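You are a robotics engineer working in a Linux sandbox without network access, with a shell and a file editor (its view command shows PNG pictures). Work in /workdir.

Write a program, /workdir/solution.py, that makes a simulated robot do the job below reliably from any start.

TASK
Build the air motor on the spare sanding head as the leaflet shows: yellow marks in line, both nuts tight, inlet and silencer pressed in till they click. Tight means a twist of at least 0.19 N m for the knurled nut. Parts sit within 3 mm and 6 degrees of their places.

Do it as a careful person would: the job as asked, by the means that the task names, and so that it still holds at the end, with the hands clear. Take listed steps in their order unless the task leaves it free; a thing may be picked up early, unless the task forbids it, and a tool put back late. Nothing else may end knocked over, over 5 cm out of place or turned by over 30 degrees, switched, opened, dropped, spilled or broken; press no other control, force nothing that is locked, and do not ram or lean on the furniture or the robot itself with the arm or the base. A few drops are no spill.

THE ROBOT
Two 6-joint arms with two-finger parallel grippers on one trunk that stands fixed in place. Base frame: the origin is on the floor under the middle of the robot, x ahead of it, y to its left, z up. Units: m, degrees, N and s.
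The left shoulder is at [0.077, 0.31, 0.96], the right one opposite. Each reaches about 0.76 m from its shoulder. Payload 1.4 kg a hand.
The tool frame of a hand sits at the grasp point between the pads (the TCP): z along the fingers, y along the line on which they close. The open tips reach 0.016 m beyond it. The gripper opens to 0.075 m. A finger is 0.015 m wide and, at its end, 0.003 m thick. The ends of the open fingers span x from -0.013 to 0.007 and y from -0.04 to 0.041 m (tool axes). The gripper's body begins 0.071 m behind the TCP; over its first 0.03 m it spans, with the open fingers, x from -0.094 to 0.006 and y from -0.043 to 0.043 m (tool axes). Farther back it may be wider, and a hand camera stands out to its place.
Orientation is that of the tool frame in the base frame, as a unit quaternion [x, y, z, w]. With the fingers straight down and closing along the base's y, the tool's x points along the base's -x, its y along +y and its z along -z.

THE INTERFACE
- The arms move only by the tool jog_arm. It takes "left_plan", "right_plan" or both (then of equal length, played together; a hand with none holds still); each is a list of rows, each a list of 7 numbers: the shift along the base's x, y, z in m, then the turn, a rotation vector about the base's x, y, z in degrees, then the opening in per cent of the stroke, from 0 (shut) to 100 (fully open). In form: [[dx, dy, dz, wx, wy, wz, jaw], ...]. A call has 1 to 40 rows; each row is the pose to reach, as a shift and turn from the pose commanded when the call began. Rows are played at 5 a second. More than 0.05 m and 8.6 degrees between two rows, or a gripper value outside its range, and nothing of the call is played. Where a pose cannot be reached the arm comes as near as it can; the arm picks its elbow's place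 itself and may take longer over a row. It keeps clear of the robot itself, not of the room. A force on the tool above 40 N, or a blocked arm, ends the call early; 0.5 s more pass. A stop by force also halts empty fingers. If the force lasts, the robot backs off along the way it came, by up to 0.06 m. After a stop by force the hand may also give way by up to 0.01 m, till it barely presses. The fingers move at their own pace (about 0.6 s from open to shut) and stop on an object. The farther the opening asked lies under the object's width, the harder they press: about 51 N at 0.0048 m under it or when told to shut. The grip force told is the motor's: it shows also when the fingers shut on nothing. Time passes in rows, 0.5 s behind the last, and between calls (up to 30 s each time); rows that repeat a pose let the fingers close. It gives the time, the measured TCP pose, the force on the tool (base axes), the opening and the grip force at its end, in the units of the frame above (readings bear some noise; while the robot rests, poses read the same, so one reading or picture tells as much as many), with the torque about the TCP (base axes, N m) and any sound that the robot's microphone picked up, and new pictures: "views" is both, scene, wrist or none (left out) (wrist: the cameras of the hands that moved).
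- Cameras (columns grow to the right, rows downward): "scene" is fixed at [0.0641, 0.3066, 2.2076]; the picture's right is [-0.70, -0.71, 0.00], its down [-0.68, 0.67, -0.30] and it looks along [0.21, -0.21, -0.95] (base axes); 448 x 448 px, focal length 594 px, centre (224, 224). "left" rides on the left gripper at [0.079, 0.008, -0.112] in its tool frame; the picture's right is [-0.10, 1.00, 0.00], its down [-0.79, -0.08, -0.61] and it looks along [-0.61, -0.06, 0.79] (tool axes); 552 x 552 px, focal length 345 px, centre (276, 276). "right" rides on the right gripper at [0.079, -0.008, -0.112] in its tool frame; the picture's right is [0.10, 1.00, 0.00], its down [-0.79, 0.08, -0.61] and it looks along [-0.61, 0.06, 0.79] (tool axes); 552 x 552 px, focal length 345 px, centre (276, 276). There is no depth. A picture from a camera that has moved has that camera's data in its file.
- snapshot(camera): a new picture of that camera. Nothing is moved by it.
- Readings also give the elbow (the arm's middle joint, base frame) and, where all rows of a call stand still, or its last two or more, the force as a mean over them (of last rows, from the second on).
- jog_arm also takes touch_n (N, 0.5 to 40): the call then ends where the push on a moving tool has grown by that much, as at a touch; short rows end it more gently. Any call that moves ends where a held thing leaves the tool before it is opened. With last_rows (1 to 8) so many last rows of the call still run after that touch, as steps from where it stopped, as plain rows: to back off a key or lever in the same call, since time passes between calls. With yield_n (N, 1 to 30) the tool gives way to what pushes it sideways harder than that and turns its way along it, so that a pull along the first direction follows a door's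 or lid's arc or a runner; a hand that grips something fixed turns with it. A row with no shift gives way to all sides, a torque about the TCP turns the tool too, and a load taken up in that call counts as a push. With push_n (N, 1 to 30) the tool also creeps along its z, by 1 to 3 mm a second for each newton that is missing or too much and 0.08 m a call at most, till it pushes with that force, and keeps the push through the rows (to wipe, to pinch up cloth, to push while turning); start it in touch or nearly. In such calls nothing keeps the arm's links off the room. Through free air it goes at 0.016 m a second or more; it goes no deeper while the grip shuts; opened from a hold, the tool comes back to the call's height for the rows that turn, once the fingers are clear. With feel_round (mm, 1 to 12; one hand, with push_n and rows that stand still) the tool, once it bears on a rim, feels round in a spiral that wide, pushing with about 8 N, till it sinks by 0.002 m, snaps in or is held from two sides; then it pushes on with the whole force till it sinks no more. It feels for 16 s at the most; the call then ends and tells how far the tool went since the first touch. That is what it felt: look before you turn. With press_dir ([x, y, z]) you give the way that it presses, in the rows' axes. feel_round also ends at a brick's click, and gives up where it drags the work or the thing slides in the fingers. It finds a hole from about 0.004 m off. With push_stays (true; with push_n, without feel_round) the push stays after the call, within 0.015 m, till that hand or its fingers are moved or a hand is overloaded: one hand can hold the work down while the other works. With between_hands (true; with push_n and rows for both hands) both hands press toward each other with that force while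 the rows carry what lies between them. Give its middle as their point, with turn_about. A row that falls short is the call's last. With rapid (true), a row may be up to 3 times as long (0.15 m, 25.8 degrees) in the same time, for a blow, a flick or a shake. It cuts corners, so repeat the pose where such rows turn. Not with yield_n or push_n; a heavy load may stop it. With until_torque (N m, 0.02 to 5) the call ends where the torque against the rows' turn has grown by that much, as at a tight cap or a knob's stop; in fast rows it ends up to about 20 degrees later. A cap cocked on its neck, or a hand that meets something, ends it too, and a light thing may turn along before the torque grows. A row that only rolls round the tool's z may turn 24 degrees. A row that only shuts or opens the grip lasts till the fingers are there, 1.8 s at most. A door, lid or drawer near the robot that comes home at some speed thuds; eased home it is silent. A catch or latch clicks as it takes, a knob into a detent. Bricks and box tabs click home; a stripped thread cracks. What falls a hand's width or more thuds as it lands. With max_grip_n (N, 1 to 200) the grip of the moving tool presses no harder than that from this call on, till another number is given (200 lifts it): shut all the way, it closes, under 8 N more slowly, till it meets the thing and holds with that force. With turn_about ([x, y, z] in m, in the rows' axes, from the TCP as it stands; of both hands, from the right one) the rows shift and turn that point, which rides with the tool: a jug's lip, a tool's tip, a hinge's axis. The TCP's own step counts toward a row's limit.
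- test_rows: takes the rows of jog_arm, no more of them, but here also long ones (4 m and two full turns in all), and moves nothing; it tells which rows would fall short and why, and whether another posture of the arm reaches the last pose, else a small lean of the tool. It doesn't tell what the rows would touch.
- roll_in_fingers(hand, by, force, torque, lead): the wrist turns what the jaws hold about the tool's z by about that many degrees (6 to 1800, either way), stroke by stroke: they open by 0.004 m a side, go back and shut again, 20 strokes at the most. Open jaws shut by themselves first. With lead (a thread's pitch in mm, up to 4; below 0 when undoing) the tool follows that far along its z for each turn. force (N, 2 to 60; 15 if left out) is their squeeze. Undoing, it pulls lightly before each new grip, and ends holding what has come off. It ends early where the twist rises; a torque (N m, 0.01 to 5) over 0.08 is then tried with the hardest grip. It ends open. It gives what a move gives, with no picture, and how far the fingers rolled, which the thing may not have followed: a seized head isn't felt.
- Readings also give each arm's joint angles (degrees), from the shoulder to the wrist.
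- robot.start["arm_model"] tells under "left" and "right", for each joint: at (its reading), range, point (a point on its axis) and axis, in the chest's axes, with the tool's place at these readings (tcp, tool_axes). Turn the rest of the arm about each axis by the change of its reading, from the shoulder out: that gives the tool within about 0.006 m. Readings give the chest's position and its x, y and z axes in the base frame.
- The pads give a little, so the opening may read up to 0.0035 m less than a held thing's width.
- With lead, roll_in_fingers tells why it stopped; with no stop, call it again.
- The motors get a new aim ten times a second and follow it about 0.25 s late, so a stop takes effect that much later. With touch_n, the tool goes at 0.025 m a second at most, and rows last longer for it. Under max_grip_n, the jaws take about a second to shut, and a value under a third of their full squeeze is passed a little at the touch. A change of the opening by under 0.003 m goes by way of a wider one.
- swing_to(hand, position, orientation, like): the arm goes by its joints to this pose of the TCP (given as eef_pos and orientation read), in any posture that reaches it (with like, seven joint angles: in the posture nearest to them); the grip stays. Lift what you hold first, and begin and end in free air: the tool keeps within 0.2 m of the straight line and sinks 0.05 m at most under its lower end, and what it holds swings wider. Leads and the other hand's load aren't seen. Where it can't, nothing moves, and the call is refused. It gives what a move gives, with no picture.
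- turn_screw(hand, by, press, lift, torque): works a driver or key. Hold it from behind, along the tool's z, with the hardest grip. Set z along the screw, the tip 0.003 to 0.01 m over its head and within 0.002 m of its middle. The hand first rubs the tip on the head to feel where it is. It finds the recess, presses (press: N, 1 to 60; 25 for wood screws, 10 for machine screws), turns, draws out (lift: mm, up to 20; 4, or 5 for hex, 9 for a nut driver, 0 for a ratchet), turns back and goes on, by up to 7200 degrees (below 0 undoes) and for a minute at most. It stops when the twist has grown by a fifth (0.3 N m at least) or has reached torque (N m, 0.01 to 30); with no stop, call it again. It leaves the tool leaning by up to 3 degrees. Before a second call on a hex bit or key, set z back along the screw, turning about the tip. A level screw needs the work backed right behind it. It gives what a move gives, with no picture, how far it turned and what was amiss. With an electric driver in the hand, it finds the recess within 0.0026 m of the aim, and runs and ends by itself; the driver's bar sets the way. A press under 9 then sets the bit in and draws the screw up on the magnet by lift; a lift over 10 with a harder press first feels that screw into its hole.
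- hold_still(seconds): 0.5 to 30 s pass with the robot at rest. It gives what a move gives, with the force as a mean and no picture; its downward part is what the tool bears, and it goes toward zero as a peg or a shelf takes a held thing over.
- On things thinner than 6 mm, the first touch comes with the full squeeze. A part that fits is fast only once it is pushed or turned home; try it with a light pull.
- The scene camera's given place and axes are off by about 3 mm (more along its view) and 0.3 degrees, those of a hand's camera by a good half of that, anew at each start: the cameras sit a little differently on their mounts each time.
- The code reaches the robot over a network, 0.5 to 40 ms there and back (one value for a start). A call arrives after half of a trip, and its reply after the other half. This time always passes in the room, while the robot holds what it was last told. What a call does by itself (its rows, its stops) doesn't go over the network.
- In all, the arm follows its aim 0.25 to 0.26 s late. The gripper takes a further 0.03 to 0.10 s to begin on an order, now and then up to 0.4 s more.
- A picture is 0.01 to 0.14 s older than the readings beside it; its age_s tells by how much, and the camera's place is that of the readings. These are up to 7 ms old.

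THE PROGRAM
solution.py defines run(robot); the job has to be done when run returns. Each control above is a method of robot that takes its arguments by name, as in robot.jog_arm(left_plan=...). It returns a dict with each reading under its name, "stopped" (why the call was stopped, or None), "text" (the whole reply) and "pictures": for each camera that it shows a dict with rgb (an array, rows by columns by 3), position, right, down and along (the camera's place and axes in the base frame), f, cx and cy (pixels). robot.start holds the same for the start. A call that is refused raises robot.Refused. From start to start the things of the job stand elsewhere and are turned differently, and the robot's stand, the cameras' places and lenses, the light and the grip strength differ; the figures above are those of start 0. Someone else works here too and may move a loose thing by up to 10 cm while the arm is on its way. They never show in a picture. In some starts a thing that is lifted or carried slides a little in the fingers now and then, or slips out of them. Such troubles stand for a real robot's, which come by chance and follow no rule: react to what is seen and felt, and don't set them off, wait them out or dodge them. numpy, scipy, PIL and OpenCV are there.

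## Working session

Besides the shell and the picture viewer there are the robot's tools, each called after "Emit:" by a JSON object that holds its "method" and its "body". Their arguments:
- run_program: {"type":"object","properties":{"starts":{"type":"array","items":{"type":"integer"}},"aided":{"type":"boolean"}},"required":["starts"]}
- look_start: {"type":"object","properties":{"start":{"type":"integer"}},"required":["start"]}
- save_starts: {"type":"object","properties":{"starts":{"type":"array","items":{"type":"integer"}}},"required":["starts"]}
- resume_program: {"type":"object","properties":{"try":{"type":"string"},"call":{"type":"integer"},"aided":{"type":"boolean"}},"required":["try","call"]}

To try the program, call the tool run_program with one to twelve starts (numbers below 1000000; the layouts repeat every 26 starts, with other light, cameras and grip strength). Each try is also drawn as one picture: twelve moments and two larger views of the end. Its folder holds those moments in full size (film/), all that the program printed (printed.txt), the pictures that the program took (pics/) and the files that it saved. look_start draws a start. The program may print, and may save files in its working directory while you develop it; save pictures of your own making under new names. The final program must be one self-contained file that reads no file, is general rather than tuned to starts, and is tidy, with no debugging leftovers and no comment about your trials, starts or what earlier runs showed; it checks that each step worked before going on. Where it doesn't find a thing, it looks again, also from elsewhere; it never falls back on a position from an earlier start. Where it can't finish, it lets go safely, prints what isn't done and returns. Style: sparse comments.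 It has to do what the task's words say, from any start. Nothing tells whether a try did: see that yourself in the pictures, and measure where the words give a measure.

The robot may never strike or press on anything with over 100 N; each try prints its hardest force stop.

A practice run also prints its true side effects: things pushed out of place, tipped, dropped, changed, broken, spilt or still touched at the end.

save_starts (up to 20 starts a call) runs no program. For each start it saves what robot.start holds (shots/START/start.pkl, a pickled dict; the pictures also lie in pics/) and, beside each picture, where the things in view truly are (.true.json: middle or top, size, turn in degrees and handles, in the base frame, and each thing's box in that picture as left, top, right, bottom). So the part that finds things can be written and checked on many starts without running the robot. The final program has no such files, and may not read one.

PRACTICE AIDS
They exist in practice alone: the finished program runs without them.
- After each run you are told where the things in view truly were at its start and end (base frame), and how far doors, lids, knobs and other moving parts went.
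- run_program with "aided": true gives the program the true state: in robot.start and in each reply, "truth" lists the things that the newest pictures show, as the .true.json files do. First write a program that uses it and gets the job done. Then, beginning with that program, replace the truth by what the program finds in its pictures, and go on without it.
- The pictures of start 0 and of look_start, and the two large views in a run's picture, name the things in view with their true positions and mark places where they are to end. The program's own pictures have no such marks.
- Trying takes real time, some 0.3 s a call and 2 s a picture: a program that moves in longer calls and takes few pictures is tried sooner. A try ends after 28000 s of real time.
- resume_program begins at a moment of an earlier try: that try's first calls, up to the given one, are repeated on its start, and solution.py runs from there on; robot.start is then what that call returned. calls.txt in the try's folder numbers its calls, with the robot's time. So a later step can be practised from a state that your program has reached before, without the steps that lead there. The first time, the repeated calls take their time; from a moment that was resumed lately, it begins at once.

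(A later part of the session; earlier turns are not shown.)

```bash
cd /workdir; cat src/b_shapes.py src/c_parts.py src/d_vision.py
```

```text
# ---------------------------------------------------------------- shapes

class Prism:
    """An upright prism over a rounded rectangle. Sizes are given in millimetres.

    edges names what a camera can follow: the top rim (t), the bottom rim (b), the sides (s).
    """

    def __init__(self, half_x, half_y, radius, z0, z1, x=0, y=0, yaw=0, edges="tbs", solid=True):
        self.core = np.array([half_x - radius, half_y - radius]) * MM
        self.radius, self.z0, self.z1 = radius * MM, z0 * MM, z1 * MM
        self.frame = shift(x * MM, y * MM) @ rot_z(yaw * DEG)
        self.into = inv(self.frame)
        self.edges, self.solid = edges, solid

    def flat_gap(self, local):
        d = np.abs(local[..., :2]) - self.core
        return norm(np.maximum(d, 0)) + np.minimum(d.max(-1), 0) - self.radius

    def distance(self, points):
        local = apply(self.into, points)
        flat = self.flat_gap(local)
        high = np.maximum(self.z0 - local[:, 2], local[:, 2] - self.z1)
        return np.hypot(np.maximum(flat, 0), np.maximum(high, 0)) + np.minimum(np.maximum(flat, high), 0)

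    def hides(self, eye, points, grow):
        start = apply(self.into, points)
        ray = apply(self.into, eye) - start
        rise = np.where(np.abs(ray[:, 2]) < 1e-9, 1e-9, ray[:, 2])
        ends = (np.array([[self.z0 - grow], [self.z1 + grow]]) - start[:, 2]) / rise
        near, far = np.maximum(ends.min(0), 0), np.minimum(ends.max(0), 1)
        speed = np.maximum(norm(ray[:, :2]), 1e-9)
        closest = -(start[:, :2] * ray[:, :2]).sum(1) / speed ** 2
        spread = np.linspace(-1, 1, 11)[:, None] * norm(self.core) / speed if self.core.any() else np.zeros((1, 1))
        steps = np.clip(closest + spread, near, far)
        return (near < far) & (self.flat_gap(start + steps[..., None] * ray).min(0) < grow)

    def outline(self, spacing):
        """Points round the prism with their outward normals."""
        points, normals = [], []
        for k, corner in enumerate(self.core * [[1, 1], [-1, 1], [-1, -1], [1, -1]]):
            count = max(int(self.radius * np.pi / 2 / spacing), 4 if self.radius > 1.5 * MM else 0)
            for a in (k + (np.arange(count) + 0.5) / max(count, 1)) * np.pi / 2:
                normals.append([np.cos(a), np.sin(a), 0])
                points.append(np.r_[corner, 0] + self.radius * np.array(normals[-1]))
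            a, length = (k + 1) * np.pi / 2, 2 * self.core[k % 2]
            normal, count = np.array([np.cos(a), np.sin(a), 0]), int(length / spacing)
            for t in (np.arange(count) + 0.5) / max(count, 1) * length:
                normals.append(normal)
                points.append(np.r_[corner, 0] + self.radius * normal + t * np.cross(UP, normal))
        return apply(self.frame, points), np.array(normals) @ self.frame[:3, :3].T

    def contour(self, eye, spacing):
        """Points on the two upright lines that bound the prism as seen from the eye."""
        eye = apply(self.into, eye)[:2]
        corners = self.core * [[1, 1], [-1, 1], [-1, -1], [1, -1]]
        rays = corners - eye
        if self.flat_gap(eye) < 2 * MM:
            return np.zeros((0, 3))
        bearing = np.arctan2(rays[:, 1], rays[:, 0])
        spread = np.arcsin(self.radius / norm(rays))
        count = max(2, int((self.z1 - self.z0) / spacing))
        heights = self.z0 + (np.arange(count) + 0.8) / (count + 0.6) * (self.z1 - self.z0)
        points = []
        for way in (1, -1):
            k = np.argmax(way * wrap(bearing - bearing[0]) + spread)
            a = bearing[k] + way * (spread[k] + np.pi / 2)
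            points += [[*(corners[k] + self.radius * np.array([np.cos(a), np.sin(a)])), z] for z in heights]
        return apply(self.frame, points)


def disc(radius, z0, z1, x=0, y=0, edges="tbs"):
    return Prism(radius, radius, radius, z0, z1, x, y, edges=edges)


def ring(radius, z, x=0, y=0, face="t"):
    return Prism(radius, radius, radius, z, z, x, y, edges=face, solid=False)


class Shape:
    """A rigid thing made of prisms; lines are further edges, each (from, to, normal of its face).

    With a tint, a direction in colour space, only the outline counts, where that tint falls off outward.
    """

    def __init__(self, prisms, spacing=2.0, lines=(), tint=None):
        self.prisms, self.spacing, self.tint = prisms, spacing * MM, tint
        self.solids = [p for p in prisms if p.solid]
        rows = [np.zeros((0, 12))]
        for p in prisms:
            for name, z, cap in (("t", p.z1, UP), ("b", p.z0, -UP)):
                if name in p.edges:
                    points, normals = p.outline(self.spacing)
                    caps = np.tile(cap, (len(points), 1))
                    rows.append(np.hstack([points + z * UP, np.cross(UP, normals), caps, normals if p.solid else caps]))
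        for a, b, normal in lines:
            a, b = np.array(a) * MM, np.array(b) * MM
            count = max(2, int(norm(b - a) / self.spacing))
            rows.append([np.r_[a + (b - a) * (i + 0.5) / count, unit(b - a), normal, normal] for i in range(count)])
        self.rims = np.vstack(rows)
        self.centre = self.rims[:, :3].mean(0) if len(self.rims) else np.zeros(3)
        self.height = max((p.z1 for p in self.solids), default=0)
        self.reach = max((norm(p.frame[:2, 3]) + norm(p.core) + p.radius for p in self.solids), default=0)

    def distance(self, points):
        return np.min([p.distance(points) for p in self.solids], axis=0)

    def hides(self, eye, points, grow):
        hidden = np.zeros(len(points), bool)
        for p in self.solids:
            hidden |= p.hides(eye, points, grow)
        return hidden

    def edges(self, eye):
        """Points and tangents of the edges that can be seen from the eye, in the shape's frame."""
        towards = unit(eye - self.rims[:, :3])
        cap, side = (towards * self.rims[:, 6:9]).sum(1), (towards * self.rims[:, 9:]).sum(1)
        facing = np.maximum(cap, side) > 0.08
        if self.tint is not None and self.solids:
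            facing &= cap * side < 0
        sides = np.vstack([np.zeros((0, 3))] + [p.contour(eye, self.spacing) for p in self.prisms if "s" in p.edges])
        points = np.vstack([self.rims[facing, :3], sides])
        tangents = np.vstack([self.rims[facing, 3:6], np.tile(UP, (len(sides), 1))])
        seen = ~self.hides(eye, points, -0.15 * MM)
        return points[seen], tangents[seen]

    def cloud(self):
        """Points all over the surface."""
        spacing, parts = min(1.6 * self.spacing, self.spacing + 2 * MM), []
        for p in self.solids:
            points = p.outline(spacing)[0]
            parts += [points + z * UP for z in np.linspace(p.z0, p.z1, 2 + int((p.z1 - p.z0) / spacing))]
            grid = np.array(list(itertools.product(*(np.arange(-h, h, spacing) for h in p.core + p.radius), [p.z1])))
            parts.append(apply(p.frame, grid[p.flat_gap(grid) < -0.3 * spacing]))
        points = np.vstack(parts)
        return points[self.distance(points + 0.1 * MM * UP) > -0.05 * MM]


class Hulls:
    """A body made of convex pieces, each given by its corners."""

    def __init__(self, pieces):
        self.pieces, self.corners = pieces, np.vstack(pieces)
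        planes = [np.unique(ConvexHull(corners).equations.round(6), axis=0) for corners in pieces]
        self.planes, self.first = np.vstack(planes), np.cumsum([0] + [len(p) for p in planes[:-1]])

    def heights(self, points):
        return points @ self.planes[:, :3].T + self.planes[:, 3]

    def distance(self, points):
        return np.maximum.reduceat(self.heights(points), self.first, axis=1).min(1)

    def hides(self, eye, points, grow):
        here, there = self.heights(points) - grow - MM, self.heights(eye) - grow - MM
        crossing = here / np.where(here == there, 1e-12, here - there)
        enters = np.maximum.reduceat(np.where(here > 0, np.where(there < 0, crossing, 2), 0), self.first, axis=1)
        leaves = np.minimum.reduceat(np.where(there > 0, np.where(here < 0, crossing, -1), 1), self.first, axis=1)
        return (enters < leaves).any(1)
# ---------------------------------------------------------------- the things on the table

SEAT, STUD_TOP, STUD_Y, RIB = 70, 151, 36, 8
SCREWS = np.array([[86 * x, 86 * y, 16.3] for x, y in ((1, 1), (1, -1), (-1, -1), (-1, 1))]
                  + [[84 * np.cos(a * DEG), 84 * np.sin(a * DEG), 40.3] for a in (0, 120, 240)]) * MM
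BROWN = np.array([1.0, -1.4, 0.4], np.float32)


def slab(height, hole=4.7):
    holes = [ring(hole, z, 0, y, face) for y in (STUD_Y, -STUD_Y) for z, face in ((height, "t"), (0, "b"))]
    return [Prism(28.8, 46.8, 14.3, 0.1, height - 0.1)] + holes


def rotor_slots(z, normal):
    lines = []
    for k in range(5):
        a, b, c, d = apply(rot_z(72 * k * DEG), [[19.5, 1.9, z], [8.8, 1.9, z], [8.8, -1.9, z], [19.5, -1.9, z]])
        lines += [(a, b, normal), (b, c, normal), (c, d, normal)]
    return lines


STUDS = Shape([p for y in (STUD_Y, -STUD_Y) for p in (disc(3.95, SEAT, STUD_TOP - 2, 0, y, "s"), ring(2.6, STUD_TOP, 0, y))])
HEAD = Shape(
    [Prism(99.7, 99.7, 14, 0, 9.9, edges="t"), disc(74, 10, 36, edges=""), disc(64, 36, 48, edges=""),
     disc(50, 48, 58.5, edges="t"), Prism(28.8, 46.8, 14.3, 58.5, SEAT, edges="t"),
     ring(13.3, SEAT)]
    + [Prism(30, half, 1, 52 - rise, 52 + rise, 59, -49, -40, edges="") for half, rise in ((12.5, 5), (9.5, 9.5), (5, 13))]
    + [Prism(13, 8, 0.1, 10, 35, 81 * np.cos(a * DEG), 81 * np.sin(a * DEG), a, edges="") for a in (0, 120, 240)]
    + STUDS.prisms, 4)

SHAPES = {
    "bearing": Shape([disc(12.85, 0.2, 7.8)] + [ring(r, z, face=face) for r in (10.85, 7.4) for z, face in ((7.8, "t"), (0.2, "b"))]),
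    "shaft": Shape([disc(4.8, 2, 68, edges="s"), disc(3.7, 0, 70, edges="tb")]),
    "plate": Shape(slab(10) + [ring(5.8, 10), ring(5.8, 0, face="b")], 3),
    "rotor": Shape([disc(19.85, 0, 29.8), ring(5.5, 29.8), ring(5.5, 0, face="b")], 2, rotor_slots(29.8, UP) + rotor_slots(0, -UP)),
    "cylinder": Shape(slab(30, 4.5) + [ring(22.95, 30, 2.1), ring(22.95, 0, 2.1, face="b")], 3),
    "vane": Shape([Prism(5.3, 1.45, 0.3, 0, 29.8)], 1.2, tint=BROWN),
    "cover": Shape(slab(16, 4.9) + [disc(8.2, 16, 26.5, 16), disc(8.2, 16, 26.5, -16),
                                    ring(4.3, 26.6, 16), ring(4.3, 26.6, -16)], 3),
    "washer": Shape([disc(8.5, 0, 1.8, edges="t"), ring(4.5, 1.8), ring(4.5, 0, face="b")], 1.5),
    "nut": Shape([disc(12.1, 5, 18), disc(8, 0, 5, edges="b"), ring(4.2, 18)]),
    "inlet": Shape([disc(3.9, 0, 12, edges="s"), disc(7.5, 12, 26, edges="bs"), disc(5.5, 26, 40, edges="s"),
                    disc(4.2, 40, 44, edges="t"), ring(2.7, 44)], 1.5),
    "silencer": Shape([disc(3.9, 0, 12, edges="s"), disc(8.2, 12, 16, edges="b"), disc(7.9, 16, 47.5)], 1.5),
    "block": Shape([Prism(85, 27.5, 0.1, 0, 18, 0, 22.5), Prism(85, 22.5, 0.1, 0, 28, 0, -27.5)], 5),
    "board": Shape([Prism(62.5, 45, 0.1, 0, 8, -37.5), Prism(37.5, 45, 0.1, 0, 21, 62.5)]
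                   + [p for y in (22, -22) for p in (Prism(22, 4, 0.1, 8, 8 + RIB, -68, y, edges="t"), ring(5, 21, 62, y))], 5),
    "leaflet": Shape([Prism(151, 210, 0.1, -1, 0, 151, edges="t")], 10),
}
LEAFLET_LEAN = shift(-0.073, 0, 0.003) @ rot_y(-61 * DEG)
ROUND = ("bearing", "shaft", "washer", "nut", "inlet", "silencer")
FITTINGS = ("inlet", "silencer")
TIPPY = ("shaft", "vane") + FITTINGS
ROTOR_TOP = Shape([ring(19.85, 29.8), ring(5.5, 29.8)], 1.2, rotor_slots(29.8, UP))


# ---------------------------------------------------------------- the hand

FULL_OPENING = 0.075
FINGERTIP = np.array([0, 0, 16 * MM])
# Sections of a finger: z, front x, back x, thickness at the front and at the back.
FINGER = [(15.5, 6, -6.8, 2.7, 2.7), (-12, 6, -28, 7.7, 5), (-52, 6, -75, 22.5, 10)]
FINGER_OUTLINE = Shape([], 1.0, [(np.multiply(a, [1, side, 1]), np.multiply(b, [1, side, 1]), (1, 0, 0)) for side in (1, -1) for a, b in (
    ((5.5, 44.34, -9.1), (5.5, 40.33, 13.4)), ((5.5, 37.5, 14.9), (5.5, 39.5, 14.9)),
    ((1.5, 37.5, 14.9), (-6.5, 37.5, 14.9)), ((-9.95, 37.5, 10.9), (-28.7, 37.5, -15.1)))])


def box(xs, ys, zs):
    return np.array(list(itertools.product(xs, ys, zs))) * MM


@functools.lru_cache(None)
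def hand_at(half_millimetres):
    half, pieces = half_millimetres / 4, []
    for side, sections in itertools.product((1, -1), zip(FINGER, FINGER[1:])):
        pieces.append(MM * np.array([[x, side * (half + y), z] for z, front, back, thick, thin in sections
                                     for x, y in ((front, 0), (front, thick), (back, 0), (back, thin))]))
    flanges = [box((-94, 6), (side * half, side * (half + 24)), (-52, -71)) for side in (1, -1)]
    return Hulls(pieces + flanges + [box((-94, 6), (-43, 43), (-71, -101))])


def hand_shape(opening):
    return hand_at(round(2 * opening / MM))
# ---------------------------------------------------------------- pictures

CAMERA_MOUNT = {
    "left": pose([0.079, 0.0077, -0.1125], turn([-0.4964, -0.5475, 1.6013])),
    "right": pose([0.079, -0.0077, -0.1125], turn([-0.5336, -0.4839, 1.4151])),
}


def sample(image, pixels):
    grid = pixels.astype(np.float32)
    return cv2.remap(image, grid[..., 0], grid[..., 1], cv2.INTER_LINEAR, borderMode=cv2.BORDER_REPLICATE)


def redness(tones):
    return np.clip((2 * np.log(tones[..., 0] / tones[..., 1]) - 0.02) / 0.12, 0, 1)


def change(difference, inner, tint):
    """How strong an edge is; the edge of a tinted thing counts only if that tint lies inside it."""
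    return norm(difference) if tint is None else redness(inner) * np.sqrt(norm(difference) * np.maximum(2 * difference @ tint, 0))


class View:
    """A hand camera's picture, with the pose that the camera truly had."""

    def __init__(self, picture, camera, mount, opening):
        self.rgb, self.focal = picture["rgb"], picture["f"]
        self.centre = np.array([picture["cx"], picture["cy"]]) - 0.5
        self.camera, self.mount, self.hand = camera, mount, hand_shape(opening)
        self.screens = []

    @property
    def tool(self):
        return self.camera @ inv(self.mount)

    def tones(self):
        return cv2.GaussianBlur(np.sqrt(self.rgb.astype(np.float32) + 8), (0, 0), 0.6)

    def clear(self):
        """The pixels that the camera's own hand leaves free."""
        hand = self.covered([apply(self.tool, corners) for corners in self.hand.pieces + [box((-94, 8), (-47, 47), (-56, -88))]], 12)
        return np.pad(~hand[3:-3, 3:-3], 3)

    def covered(self, bodies, border):
        """The pixels on and round convex bodies, each given by its corners."""
        mask = np.zeros(self.rgb.shape[:2], np.uint8)
        for corners in bodies:
            corners = corners[(corners - self.camera[:3, 3]) @ self.camera[:3, 2] > 0.02]
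            if len(corners):
                hull = cv2.convexHull(np.round(self.project(corners)).astype(np.int32))
                cv2.fillConvexPoly(mask, hull, 1)
                cv2.polylines(mask, [hull], True, 1, border)
        return mask > 0

    def project(self, points, camera=None):
        camera = self.camera if camera is None else camera
        local = (points - camera[:3, 3]) @ camera[:3, :3]
        return self.centre + self.focal * local[..., :2] / np.maximum(local[..., 2:], 1e-3)

    def rays(self, pixels):
        flat = (np.asarray(pixels) - self.centre) / self.focal
        return unit(np.concatenate([flat, np.ones_like(flat[..., :1])], -1) @ self.camera[:3, :3].T)

    def on_level(self, pixels, z):
        rays = self.rays(pixels)
        return self.camera[:3, 3] + rays * (z - self.camera[2, 3]) / np.minimum(rays[..., 2:], -1e-3)

    def shows(self, points, of=None):
        seen = (np.abs(self.project(points) - self.centre) < self.centre - 3).all(1)
        for shape, T in ([(self.hand, self.tool)] if self.hand else []) + self.screens:
            if seen.any() and shape is not of:
                into = inv(T)
                seen[seen] = ~shape.hides(apply(into, self.camera[:3, 3]), apply(into, points[seen]), -0.2 * MM)
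        return seen

    def edges(self, shape, T):
        """The shape's edge points in sight (its own frame), their pixels and their normals in the picture."""
        local, tangents = shape.edges(apply(inv(T), self.camera[:3, 3]))
        seen = self.shows(apply(T, local), shape)
        local, tangents = local[seen], tangents[seen]
        pixels = self.project(apply(T, local))
        along = unit(self.project(apply(T, local + 1e-4 * tangents)) - pixels)
        normals = along[:, ::-1] * [1, -1]
        outward = ((pixels - self.project(apply(T, shape.centre))) * normals).sum(1, keepdims=True) >= 0
        return local, pixels, np.where(outward, normals, -normals)

    def contrast(self, pixels, normals, offsets, tint):
        """How sharply the picture changes across each edge, at offsets along its normal."""
        along = normals[:, None, ::-1] * [1, -1]
        line = pixels[:, None] + offsets[:, None] * normals[:, None]
        a, b, c, d = (sample(self.tones, line + i * 0.6 * normals[:, None] + j * along)
                      for i, j in ((1, 0.7), (1, -0.7), (-1, 0.7), (-1, -0.7)))
        inner = sample(self.tones, line - 1.5 * normals[:, None])
        return np.maximum(change(c + d - a - b, inner, tint) / 2.4 - 0.25 * norm(a - b + c - d), 0)

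    def find_edges(self, pixels, normals, reach, tint=None):
        """For each edge point the offset of the likeliest edge near it, and how far to trust that."""
        offsets = np.arange(-np.ceil(2 * reach) - 1, np.ceil(2 * reach) + 2) / 2
        strength = self.contrast(pixels, normals, offsets, tint)
        left, middle, right = strength[:, :-2], strength[:, 1:-1], strength[:, 2:]
        merit = np.sqrt(middle) * ((middle >= left) & (middle > right)) * np.exp(-0.8 * (offsets[1:-1] / reach) ** 2)
        best = np.arange(len(pixels)), merit.argmax(1)
        fine = 0.25 * (left[best] - right[best]) / np.minimum(left[best] + right[best] - 2 * middle[best], -1e-6)
        trust = np.clip((middle[best] - 0.12) / 0.4, 0, 1) * (merit[best] > 0)
        return offsets[1:-1][best[1]] + np.clip(fine, -0.3, 0.3), trust


def edge_scores(views, shape, T, moves):
    """How well the shape's edges lie on edges of the pictures after each move (x, y, z, yaw)."""
    total, count = np.zeros(len(moves)), 0
    for view in views:
        local, _, normals = view.edges(shape, T)
        if len(local) < 6:
            continue
        stride = 1 + len(local) // 120
        arms, normals = local[::stride] @ T[:3, :3].T, normals[::stride]
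        points = T[:3, 3] + moves[:, None, :3] + arms + moves[:, None, 3:] * np.cross(UP, arms)
        pixels, along = view.project(points), normals[:, ::-1] * [1, -1]
        across, lengthwise = (sample(view.tones, pixels - d) - sample(view.tones, pixels + d) for d in (normals, along))
        strength = np.maximum(change(across, sample(view.tones, pixels - 1.2 * normals), shape.tint) - 1.2 * norm(lengthwise), 0)
        total += (strength / (strength + 0.8)).sum(1)
        count += len(arms)
    return total / max(count, 1)


def search(views, shape, T, radius, step):
    """The best level shift of the shape within the radius, and its score."""
    ticks = np.arange(-int(radius / step), int(radius / step) + 1) * step
    moves = np.array([(x, y, 0, 0) for x in ticks for y in ticks if np.hypot(x, y) <= radius])
    scores = edge_scores(views, shape, T, moves)
    best = np.argmax(scores * (1 - 0.1 * (norm(moves) / radius) ** 2))
    return shift(*moves[best, :3]) @ T, scores[best]


def pixel_jacobian(view, points, pivot):
    """How the points' pixels move when they shift and turn about the pivot."""
    R = view.camera[:3, :3]
    local = (points - view.camera[:3, 3]) @ R
    slopes = view.focal / local[:, 2, None, None] * (R.T[:2] - (local[:, :2] / local[:, 2:])[:, :, None] * R.T[2])
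    return np.concatenate([slopes, np.cross((points - pivot)[:, None], slopes)], axis=2)


class Fit:
    """A shape's pose fitted to edges. The columns of freedom span how far it may lie from the guess."""

    def __init__(self, views, shape, guess, freedom, reaches=(4, 3, 2, 1.5), start=None, marks=None):
        self.pose = guess if start is None else start
        x = np.linalg.lstsq(freedom, gap(self.pose, guess), rcond=None)[0]
        self.support, self.count, information = 0.0, 0, np.eye(len(x))
        for reach in reaches:
            J, error, trust = self.measure(views, shape, reach, marks)
            self.count = len(error)
            if self.count < 6:
                break
            J, step = J @ freedom, np.zeros(len(x))
            for scale in (reach / 2, reach / 3, reach / 4):
                weight = trust / (1 + ((error - J @ step) / scale) ** 2) ** 1.5
                information = J.T @ (weight[:, None] * J) + np.eye(len(x))
                step = np.linalg.solve(information, J.T @ (weight * error) - x)
            x = x + step
            self.pose = nudged(guess, freedom @ x)
            self.support = np.mean(np.minimum(2 * trust, 1) * (np.abs(error - J @ step) < 0.9))
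        self.covariance = freedom @ np.linalg.inv(information) @ freedom.T
        self.surprise = norm(x)
        self.merit = (self.support - 0.4) * self.count - 0.3 * self.surprise ** 2
        axis = apply(self.pose, np.outer(np.linspace(0.05, 0.95, 12), shape.height * UP))
        for view in views if shape.tint is not None else ():
            self.merit += (2 * redness(sample(view.tones, view.project(axis[None]))[0]) - 1) @ view.shows(axis, shape)

    def measure(self, views, shape, reach, marks):
        rows, pivot = [np.zeros((0, 8))], self.pose[:3, 3]
        for view in views:
            local, pixels, normals = view.edges(shape, self.pose)
            if len(local):
                J = np.einsum("ni,nij->nj", normals, pixel_jacobian(view, apply(self.pose, local), pivot))
                rows.append(np.column_stack([J, *view.find_edges(pixels, normals, reach, shape.tint)]))
        if marks:
            points = apply(self.pose, [point for point, _ in marks])
            error = np.array([pixel for _, pixel in marks]) - views[0].project(points)
            J = pixel_jacobian(views[0], points, pivot).reshape(-1, 6)
            rows.append(np.column_stack([J, error.ravel(), np.full(len(J), 40.0)]))
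        rows = np.vstack(rows)
        return rows[:, :6], rows[:, 6], rows[:, 7]


def spread(level, height, tilt, yaw):
    """Freedom of a pose, in millimetres and degrees."""
    return np.diag([level * MM, level * MM, height * MM, tilt * DEG, tilt * DEG, yaw * DEG]) + 1e-9 * np.eye(6)
```

```bash
cd /workdir; cat src/i_locate.py src/j_grasps.py; cat dev/show.py dev/harness.py dev/main.py
```

```text
# ---------------------------------------------------------------- placing known things in pictures

def best_fit(fits):
    return max(fits, key=lambda fit: fit.merit)


def fit_resting(views, part, radius, in_holder=False):
    """A part that rests near its last known pose, on the table or in a holder whose pose is known."""
    wide, angular = radius > 8 * MM, part.kind not in ROUND or toppled(part.pose) > 0
    if in_holder:
        start = search(views, part.shape, part.pose, 4 * MM, 0.4 * MM)[0]
        return best_fit(Fit(views, part.shape, part.pose, spread(1.5, 0.2, 2, 4 * angular), start=T) for T in (start, part.pose))
    found = [search(views, part.shape, nudged(part.pose, [0, 0, z * MM, 0, 0, a * DEG]), radius, max(0.5 * MM, radius / 16))
             for z in ((-4, 0, 4) if wide else (0,)) for a in ((-4, 0, 4) if wide and angular else (0,))]
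    starts = [T for T, _ in sorted(found, key=lambda f: -f[1])[:3]] + [part.pose]
    freedom = spread(radius / MM / 2, 2.5 if wide else 1.5, 0.5, 4 * angular)
    return best_fit(Fit(views, part.shape, part.pose, freedom, (4, 3, 2, 1.5), start) for start in starts)


def fit_held(views, shape, own, in_hand, loose):
    """A part between the fingers of the hand that took the own view; if loose, it may have slid and swung in them."""
    guess, R = own.tool @ in_hand, own.tool[:3, :3]
    lever = guess[:3, 3] - apply(own.tool, FINGERTIP * 0.8)
    axes = np.block([[R * MM, np.cross(R.T, lever).T * DEG], [np.zeros((3, 3)), R * DEG]])
    flat = shape.height < 3 * MM
    if flat:
        axes[:3] = np.hstack([rot_z(yaw_of(own.tool @ rot_z(np.pi / 2)) + np.pi / 2)[:3, :3] * [1.5, 1, 0.6] * MM, np.zeros((3, 3))])
    if flat or not loose:
        fit = Fit(views, shape, guess, axes * [0.8, 0.5, 0.8, 1, 2, 1], (3, 2, 1.5))
    else:
        freedom = axes * [3, 0.8, 3, 1.5, 4, 1.5]
        fit = Fit(views, shape, guess, freedom, (5, 4, 3, 2, 1.5))
        sight = unit(fit.pose[:3, 3] - own.camera[:3, 3])
        fit = best_fit([fit] + [Fit(views, shape, guess, freedom, start=shift(*(d * MM * sight)) @ fit.pose) for d in (-8, -4, 4, 8)])
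    slides = (0,) if flat else (-4, 0, 4)
    for swings, doubtful, convincing in (((-13, 0, 13), 0.65, 0), ((-55, -41, -27, 27, 41, 55), 0.55, 0.58)):
        if loose and fit.support < doubtful:
            freedom = axes * [3 - 2 * flat, 0.8, 3 - 2 * flat, 1.5, 0.7 * max(swings), 1.5]
            fits = [Fit(views, shape, guess, freedom, (5, 3, 2, 1.5), nudged(guess, axes @ [x, 0, z, 0, a, 0]))
                    for x, z, a in itertools.product(slides, slides, swings)]
            fit = best_fit([fit] + [other for other in fits if other.support > convincing])
    return fit


def fit_seated(views, part, seat, highest):
    """A part somewhere on the upright line over its seat."""
    if not GRIPS[part.kind].symmetry:
        seat = seat @ rot_z(yaw_of(inv(seat) @ part.pose))
    heights = np.arange(0, highest + 2 * MM, 1.5 * MM)
    scores = [edge_scores(views, part.shape, shift(z=z) @ seat, np.zeros((1, 4)))[0] for z in heights]
    heights = {0.0, *heights[np.argsort(scores)[-3:]]}
    fit = best_fit(Fit(views, part.shape, shift(z=z) @ seat, spread(0.7, 1.5, 1.5, 3)) for z in heights)
    if part.kind == "bearing" and fit.support < 0.75:
        cocked = [shift(z=z * MM) @ seat @ rot_z(a * DEG) @ rot_x(14 * DEG) for z in (3, 6, 9) for a in range(0, 360, 60)]
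        fit = best_fit([fit] + [Fit(views, part.shape, T, spread(1.5, 2, 6, 0)) for T in cocked])
    return fit


def place_camera(view, head):
    """Corrects a view's camera by the head in it."""
    arm, fits = view.arm, []
    J = jacobian(arm.hand, arm.q, apply(arm.into_base, head[:3, 3]))
    for reach, slack in ((4, 0.8), (10, 3)):
        marks, start = screw_marks(view, head, 4), head
        if len(marks) < 2 or fits:
            start = search([view], HEAD, head, reach * MM, reach / 10 * MM)[0]
            marks = screw_marks(view, start, 3)
        freedom = np.hstack([J * 0.12 * DEG, slack * spread(1, 1, 0.06, 0.06)])
        fits.append(Fit([view], HEAD, head, freedom, (5, 3, 2, 1.5), start, marks))
        if fits[-1].support > 0.7:
            break
    fit = max(fits, key=lambda fit: fit.support + 0.05 * (fit is fits[0]))
    log('   camera', arm.hand[0], (gap(fit.pose @ shift(z=.12), head @ shift(z=.12)) / U).round(1), round(fit.support, 2), fit.count, len(marks), level=2)  #D
    if fit.support > 0.4:
        view.camera = head @ inv(fit.pose) @ view.camera


def refit_mate(views, mate):
    """Corrects the pose of a part on the motor that has some play."""
    rotor = mate.kind == "rotor"
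    freedom = spread(0.5, 0.3, 2 if mate.kind == "shaft" else 0.3, 15 if rotor else 1)
    fit = best_fit(Fit(views, ROTOR_TOP if rotor else mate.shape, mate.pose, freedom, (3, 2, 1.5), mate.pose @ rot_z(a * DEG))
                   for a in (range(-32, 33, 8) if rotor else (0,)))
    log('  mate', (gap(fit.pose, mate.pose) / U).round(1), round(fit.support, 2), fit.count, level=2)  #D
    if fit.support > 0.45 and fit.count > 20:
        mate.pose = fit.pose


def slots_of(rotor):
    return [upright(rotor.pose) @ rot_z(72 * k * DEG) for k in range(5)]


def brown_shares(views, rotor, expected):
    """How brown (0 to 1) the rotor's top is along each slot and between the slots; where it is hardly seen, as expected."""
    turns = [slot @ rot_z(a * DEG) for slot in slots_of(rotor) for a in (-4, 0, 4, 26, 36, 46)]
    points = np.array([apply(T, box(np.arange(12.5, 19), (0,), (29.8,))) for T in turns])
    total, weights = 0.1 * np.column_stack([expected, np.zeros(5)]), 0.1
    for view in views:
        seen = view.shows(points.reshape(-1, 3)).reshape(points.shape[:2])
        tones = sample(view.tones, view.project(points))
        warmth = (2 * np.log(tones[..., 0] / tones[..., 2]) * seen).sum(1) / np.maximum(seen.sum(1), 1)
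        if seen.mean() > 0.3:
            brown = np.clip((warmth - np.percentile(warmth[seen.any(1)], 30)) / 0.5, 0, 1) * seen.any(1)
            sight = view.camera[:3, 3] - points.mean((0, 1))
            weight = (0.2 * sight[2] / norm(sight) ** 2) ** 2 * seen.reshape(5, 2, -1).mean(2) ** 2
            total, weights = total + weight * brown.reshape(5, 2, 3).max(2), weights + weight
    return (total / weights).T
# ---------------------------------------------------------------- choosing grasps

# width and height of the fingertips (mm), squeeze (N), weight (N), angle after which the part looks the same (degrees)
Grip = collections.namedtuple("Grip", "width height squeeze weight symmetry")
GRIPS = {
    "bearing": Grip(26, 3.5, 45, 0.3, 0), "shaft": Grip(10, 44, 25, 0.4, 0), "plate": Grip(58, 2.5, 45, 3.9, 180),
    "rotor": Grip(40, 10, 30, 2.2, 0), "cylinder": Grip(58, 10, 45, 2.8, 360), "vane": Grip(10.8, 22, 30, 0, 180),
    "cover": Grip(58, 4, 45, 2.1, 360), "washer": Grip(17, -6, 18, 0, 0), "nut": Grip(24.5, 7, 20, 0.2, 0),
    "inlet": Grip(15, 15, 40, 0.2, 0), "silencer": Grip(16, 18, 40, 0.1, 0),
}
PRESS_RADII = {"bearing": 9.5, "plate": 20, "rotor": 14, "cylinder": 26.5, "cover": 21, "washer": 6.5, "nut": 8}
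Grasp = collections.namedtuple("Grasp", "score arm tool opening")
WORKABLE, GOOD, FAR = 0.3, 0.9, 0.54


def heading(arm, point):
    return np.arctan2(*(point - arm_base(arm.hand))[1::-1])


def distance_from(arm, point):
    return norm((point - arm_base(arm.hand))[:2])


def spins(kind, T, arm, step=15):
    """The turns about a part's axis that leave it as it is; for a round part they set out from the arm's heading."""
    if toppled(T):
        return [np.eye(4)]
    first = 0 if GRIPS[kind].symmetry else heading(arm, T[:3, 3]) - yaw_of(T)
    return [rot_z(first + a * DEG) for a in range(0, 360, GRIPS[kind].symmetry or step)]


def pinch(height, pitch, offset=0.0, azimuth=np.pi / 2, deep=False):
    """The tool's pose, in a part's frame, with the lowest corner of the fingertips at that height."""
    along = (-1.5 if deep else 3.5) * MM * np.clip(pitch / (25 * DEG), -1, 1)
    lift = 6 * MM * np.sin(abs(pitch)) - along * np.sin(pitch)
    return shift(0, offset, height + lift) @ tool_turn(azimuth, pitch) @ shift(-along, 0, -FINGERTIP[2])


def holds(kind, fallen=0):
    """Ways to hold a part that stands or has fallen over, each with a factor that tells how well it is liked."""
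    grip = GRIPS[kind]
    if fallen:
        stance = lying(SHAPES[kind], fallen)
        _, y, z = apply(stance, (grip.height + 3) * MM * UP)
        return [(inv(stance) @ pinch(max(z - 6 * MM, 0.2 * MM), pitch * DEG, y, azimuth * DEG), 1 - abs(pitch) / 300)
                for pitch in range(-35, 46, 5) for azimuth in (90, -90)]
    if kind == "washer":
        return [(pinch(height * MM, pitch * DEG), liking * (1 - abs(pitch) / 300 - max(pitch - 15, 0) / 70))
                for pitch in range(-40, 46, 5) for height, liking in ((grip.height, 1), (0.5, 0.4))]
    offsets = (0, -10, 10, -20, 20) if grip.width > 50 else (0,)
    azimuths = (90, -90) if grip.symmetry == 360 else (90,)
    lifts = (0, 6) if kind in FITTINGS + ("rotor", "cylinder") else (0, 4.5) if kind == "nut" else (0,)
    deep = SHAPES[kind].height > (grip.height + 15) * MM
    return [(pinch((grip.height + lift) * MM, pitch * DEG, offset * MM, azimuth * DEG, deep),
             (1 - (offset / 32) ** 2 - abs(pitch) / 300) * (1 - lift / 24))
            for pitch, offset, azimuth, lift in itertools.product(range(-40, 61, 5), offsets, azimuths, lifts)]


def best_pick(space, kind, T, hold):
    """The best way to take a part at T with the given hold."""
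    best, width = Grasp(0.0, space.arm, None, 0), GRIPS[kind].width * MM
    for spin in spins(kind, T, space.arm, 5 if distance_from(space.arm, T[:3, 3]) > FAR else 15):
        tool = T @ spin @ hold
        for play, liking in ((18 * MM, 1.0), (9 * MM, 0.6)):
            opening = min(width + play, FULL_OPENING)
            score = liking * space.comfort(tool, opening)
            for rise in (0.015, 0.035):
                if score > best.score:
                    q = space.arm.reach(shift(z=rise) @ tool)
                    score = min(score, liking * space.clearance(q, opening, footing=True))
            if score > best.score and kind == "washer":
                score = min(score, 1.5 * space.clearance(space.arm.inverse(tool), width - 2 * MM, footing=True))
                score *= 1 if space.grounded(tool, opening) else 0.3
            if score > best.score:
                best = Grasp(score, space.arm, tool, opening)
            if score > 1.2 or score <= -1:
                break
    return best


class Place:
    """Where a part is to go: its pose there, how far above that it first meets something, and how far it may slide alone.

    onward lists moves that the hand must be able to make with the part before it lets go.
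    """

    def __init__(self, kind, T, entry=0.0, drops=(0,), mate=None, onward=()):
        self.kind, self.pose, self.entry, self.drops = kind, T, entry * MM, np.array(drops) * MM
        self.mate, self.onward = mate, onward

    def best(self, space, hold, step=15):
        """The score, the part's pose and the drop of the best way to bring it here with the given hold."""
        best = 0.0, None, 0.0
        opening = GRIPS[self.kind].width * MM
        for spin in spins(self.kind, self.pose, space.arm, step):
            tool = self.pose @ spin @ hold
            above = space.comfort(shift(z=self.entry + 10 * MM) @ tool, opening)
            for drop in self.drops:
                liking = 1 - (drop - self.drops[0]) / 0.07
                score = liking * above
                for move in (np.eye(4), *self.onward):
                    if score > best[0]:
                        score = min(score, liking * space.comfort(shift(z=drop) @ move @ tool, opening))
                if score > best[0]:
                    best = score, self.pose @ spin, drop
        return best


RELEASE = 3.2 * MM


def place_scores(spaces, place, fallen=0):
    """The holds that can bring a part to the place, the best first: (score, space, hold)."""
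    scored = [(liking * place.best(space, hold)[0], space, hold) for space in spaces for hold, liking in holds(place.kind, fallen)]
    return sorted((s for s in scored if s[0] > WORKABLE), key=lambda s: -s[0])


def both(a, b):
    return 0.0 if min(a, b) <= 0 else (2 / (a ** -3 + b ** -3)) ** (1 / 3)


def direct_grasp(kind, T, scored, floor=0.0):
    """The best grasp of a part at T among the scored holds."""
    best = Grasp(floor, None, None, 0)
    for score, space, hold in scored:
        if both(score, 2) <= best.score:
            break
        grasp = best_pick(space, kind, T, hold)
        if both(score, grasp.score) > best.score:
            best = grasp._replace(score=both(score, grasp.score))
    return best


def best_touch(spaces, points):
    """How shut fingers best bear on all the points from above; the tool's pose is given for a point at the origin."""
    best = Grasp(0.0, None, None, 0)
    for space, yaw, pitch in itertools.product(spaces, range(-60, 61, 15), range(-20, 61, 10)):
        hold = pinch(0, pitch * DEG, 0, yaw * DEG + heading(space.arm, points[0]))
        score = liking = 1.6 * (1 - abs(pitch) / 200 - abs(yaw) / 600)
        for point in points:
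            if score > best.score:
                score = min(score, liking / 1.6 * space.comfort(shift(*point) @ hold, 0))
        if score > best.score:
            best = Grasp(score, space.arm, hold, 0)
    return best


def best_sweep(spaces, seat, opening):
    """The arm, the hold and the two ends of the widest arc through which a nut over the seat can be turned."""
    sweeps = []
    for space, pitch in itertools.product(spaces, range(0, 51, 5)):
        hold = pinch(GRIPS["nut"].height * MM, pitch * DEG, 0, heading(space.arm, seat))

        def free(angle):
            tools = [shift(*(seat + z * UP)) @ rot_z(angle) @ hold for z in (0, 8 * MM)]
            return all(space.arm.inverse(T)[2] > 46 * DEG and space.comfort(T, opening) > 0.5 for T in tools)

        ends = [max(itertools.takewhile(free, way * np.arange(0, 81, 5) * DEG), key=abs, default=0.0) for way in (-1, 1)]
        sweeps.append((ends[1] - ends[0] - pitch ** 2 / 50 * DEG, space.arm, hold, *ends))
    return max(sweeps, key=lambda sweep: sweep[0])[1:]
"show.py run n... [pad=] [size=]: overlays of kept views"
from lib import *
o=dict(pad=1.6,size=300,cols=4,raw=0); o.update({k:float(v) for k,v in (x.split('=') for x in sys.argv if '=' in x)}); ims=[]; lab=[]; run=sys.argv[1]
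for n in [x for x in sys.argv[2:] if '=' not in x]:
    if 'start' in n: run=n; continue
    views,kind,T0,T,_,H=kept(run,n)
    for v in views:
        c=v.project(apply(T,SHAPES[kind].cloud)); b=(*(c.max(0)+c.min(0))/2,min(np.ptp(c,axis=0).max()/2*o['pad'],300))
        ims.append(overlay(v,[(SHAPES[kind],T if not o['raw'] else shift(z=9)),(HEAD,H if not o['raw'] else shift(z=9))],int(o['size']),box=b)); lab.append(n+v.arm.hand[0])
mont(ims,'/workdir/view/a.png',min(int(o['cols']),len(ims)),labels=lab)
import pickle,time,sys
np.set_printoptions(suppress=True,linewidth=200)
class Counted:
    def __init__(s,r,n=0): s.r=r; s.n=n; s.start=r.start; s.Refused=r.Refused; s.truth={}; s.log=[]
    def __getstate__(s): return dict(n=s.n)
    def __setstate__(s,d): s.__dict__.update(d)
    def __getattr__(s,k):
        f=getattr(s.r,k)
        def g(**a):
            s.n+=1; r=f(**a)
            for t in r.get('truth') or []: s.truth[(t['name'],*t['centre'])]=t
            if r.get('truth'):
                with open('truth.pkl','ab') as fh: pickle.dump((s.n,[(NAMES.get(t['name'],t['name']),t['centre'],t['foot_top_z'],t.get('yaw')) for t in r['truth']]),fh)
            [log(l,level=0) for l in r['text'].split('\n') if l.startswith('heard')]
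            s.last=r; return r
        return g
NAMES={'ball bearing':'bearing','motor shaft':'shaft','end plate':'plate','rotor':'rotor','motor cylinder':'cylinder','vane':'vane','motor cover':'cover','washer':'washer','knurled nut':'nut','air inlet':'inlet','silencer':'silencer','vane block':'block','parts board':'board'}
def true_things(ts):
    out=[]
    for t in ts:
        T=shift(*t['centre'][:2],t['foot_top_z'][0])@rot_z((t['yaw']+(0 if t['name'] in('vane','rotor') else 90))*DEG)
        if t['name']=='leaflet': out.append(Thing('leaflet',T@shift(-.0965)@rot_y(-61*DEG)))
        elif t['name'] in NAMES: out.append(Thing(NAMES[t['name']],T))
    return out
U=np.r_[[MM]*3,[DEG]*3]; ROBOT=None; PRINT=-1; KEEP=[0]
def log(*a,level=1,keep=None):
    if ROBOT is None: return
    t=' '.join(' '.join(str(x).split()) if isinstance(x,np.ndarray) else str(x) for x in a).replace('[ ','[').replace(' ]',']')
    if keep:
        views,part,T=keep
        pickle.dump((views,part.kind,part.pose,T,[a.in_hand for a in JOB.arms if a.held],JOB.head),open(f'k{ROBOT.n}.pkl','wb'))
    with open('log.txt','a') as f: f.write(f'{level} {ROBOT.n} {t}\n')
    if level<=PRINT: print(ROBOT.n,t)
def _view_state(s): return {k:v for k,v in s.__dict__.items() if k not in('tones','clear')}
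View.__getstate__=_view_state
def _named_shape(k): return HEAD if k=='head' else SHAPES[k]
def _shape_reduce(s,p):
    for k,v in [('head',HEAD),*SHAPES.items()]:
        if v is s: return _named_shape,(k,)
    return object.__reduce_ex__(s,p)
Shape.__reduce_ex__=_shape_reduce
import types
_m=types.ModuleType('sol'); sys.modules['sol']=_m
for _k,_v in list(globals().items()):
    if (isinstance(_v,type) or _k=='_named_shape') and _v.__module__==_view_state.__module__: _v.__module__='sol'; setattr(_m,_k,_v)

def wrench(arm): return np.r_[arm.reply[arm.hand+'_force'],arm.reply[arm.hand+'_ft_torque']]
def weigh(arm):
    T=arm.tool; out=[]
    for z in (.04,0,.04,0):
        arm.go(shift(z=z)@T,.01); out.append(np.r_[wrench(arm),jacobian(arm.hand,arm.reading).T@wrench(arm),arm.command-arm.reading])
    pickle.dump(out,open('wr.pkl','ab')); log('  weigh',arm.held.kind,np.array(out)[:,2],np.mean(out,0)[:3].round(1))
def keep_survey(job,views,missing):
    pickle.dump((views,job.head,list(ROBOT.truth.values()),job.things),open(f'survey{ROBOT.n}.pkl','wb'))
    log('STOCK missing',missing,[(t.kind,round(float(t.merit),2),round(tilt_of(t.pose)/DEG)) for t in job.things if not t.built and t.kind not in('head','leaflet') and (t.merit<.78 or tilt_of(t.pose)>.1)],level=0)

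def trace(arm,before,part,options):
    r=arm.reply
    with open('trace.pkl','ab') as f: pickle.dump(dict(n=ROBOT.n,h=arm.hand,r0=before,c0=arm.command,c=np.array([c for c,_ in part]),r=arm.reading,off=arm.offset,w=wrench(arm),force=arm.force,fp=arm.force_point,width=arm.width,by=sys._getframe(2).f_code.co_name,reply={k:v for k,v in r.items() if k not in('pictures','truth')},opt=options),f)
import os
START=int(os.getcwd().split('start')[-1]) if '_start' in os.getcwd() else -1

def extra(arm): return [l for l in arm.reply['text'].split('\n') if not l.startswith(('left_','right_','chest','time')) and 'joints allow' not in l]

def dump_state():
    import traceback; log(traceback.format_exc().replace('\n',' | '),level=4); pickle.dump((JOB,0),open(f'st{ROBOT.n}.pkl','wb'))
import traceback
def run(robot):
    global ROBOT,JOB
    if RESUME:
        JOB,first=pickle.load(open(RESUME[START] if len(RESUME)>1 else [*RESUME.values()][0],'rb')); ROBOT=Counted(robot,JOB.arms[0].robot.n)
        for a in JOB.arms: a.robot=ROBOT; a.__dict__.setdefault('berth',0)
        for t in JOB.things: t.shape.__dict__.setdefault('tint',None)
    else:
        ROBOT=Counted(robot); JOB=Job(ROBOT); JOB.survey(); first=0
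    t0=time.time()
    try:
        if 'experiment' in globals(): return experiment(JOB)
        for i,step in list(enumerate([*JOB.steps().values(),lambda:0]))[first:LAST+1]:
            pickle.dump((JOB,i),open(f'ck{i}_{ROBOT.n}.pkl','wb'))
            if i<LAST: log("STEP",i,round(time.time()-t0),ROBOT.last.get("time_s") if "last" in ROBOT.__dict__ else 0,level=0); JOB.carry_out(step)
    except Exception as e:
        print('step',locals().get('i'),ROBOT.n,''.join(traceback.format_exc().splitlines(True)[-(1 if isinstance(e,Failure) else 5):])); log(traceback.format_exc())
    if LAST>20: JOB.stand_back()
    print('real',round(time.time()-t0),'cpu',round(time.process_time()),'calls',ROBOT.n)
```

```bash
cd /workdir/dev; python3 show.py 037_start106 888 977 1065 037_start94 748 750 752 037_start84 868 908 size=330
```

```text
(no output)
```

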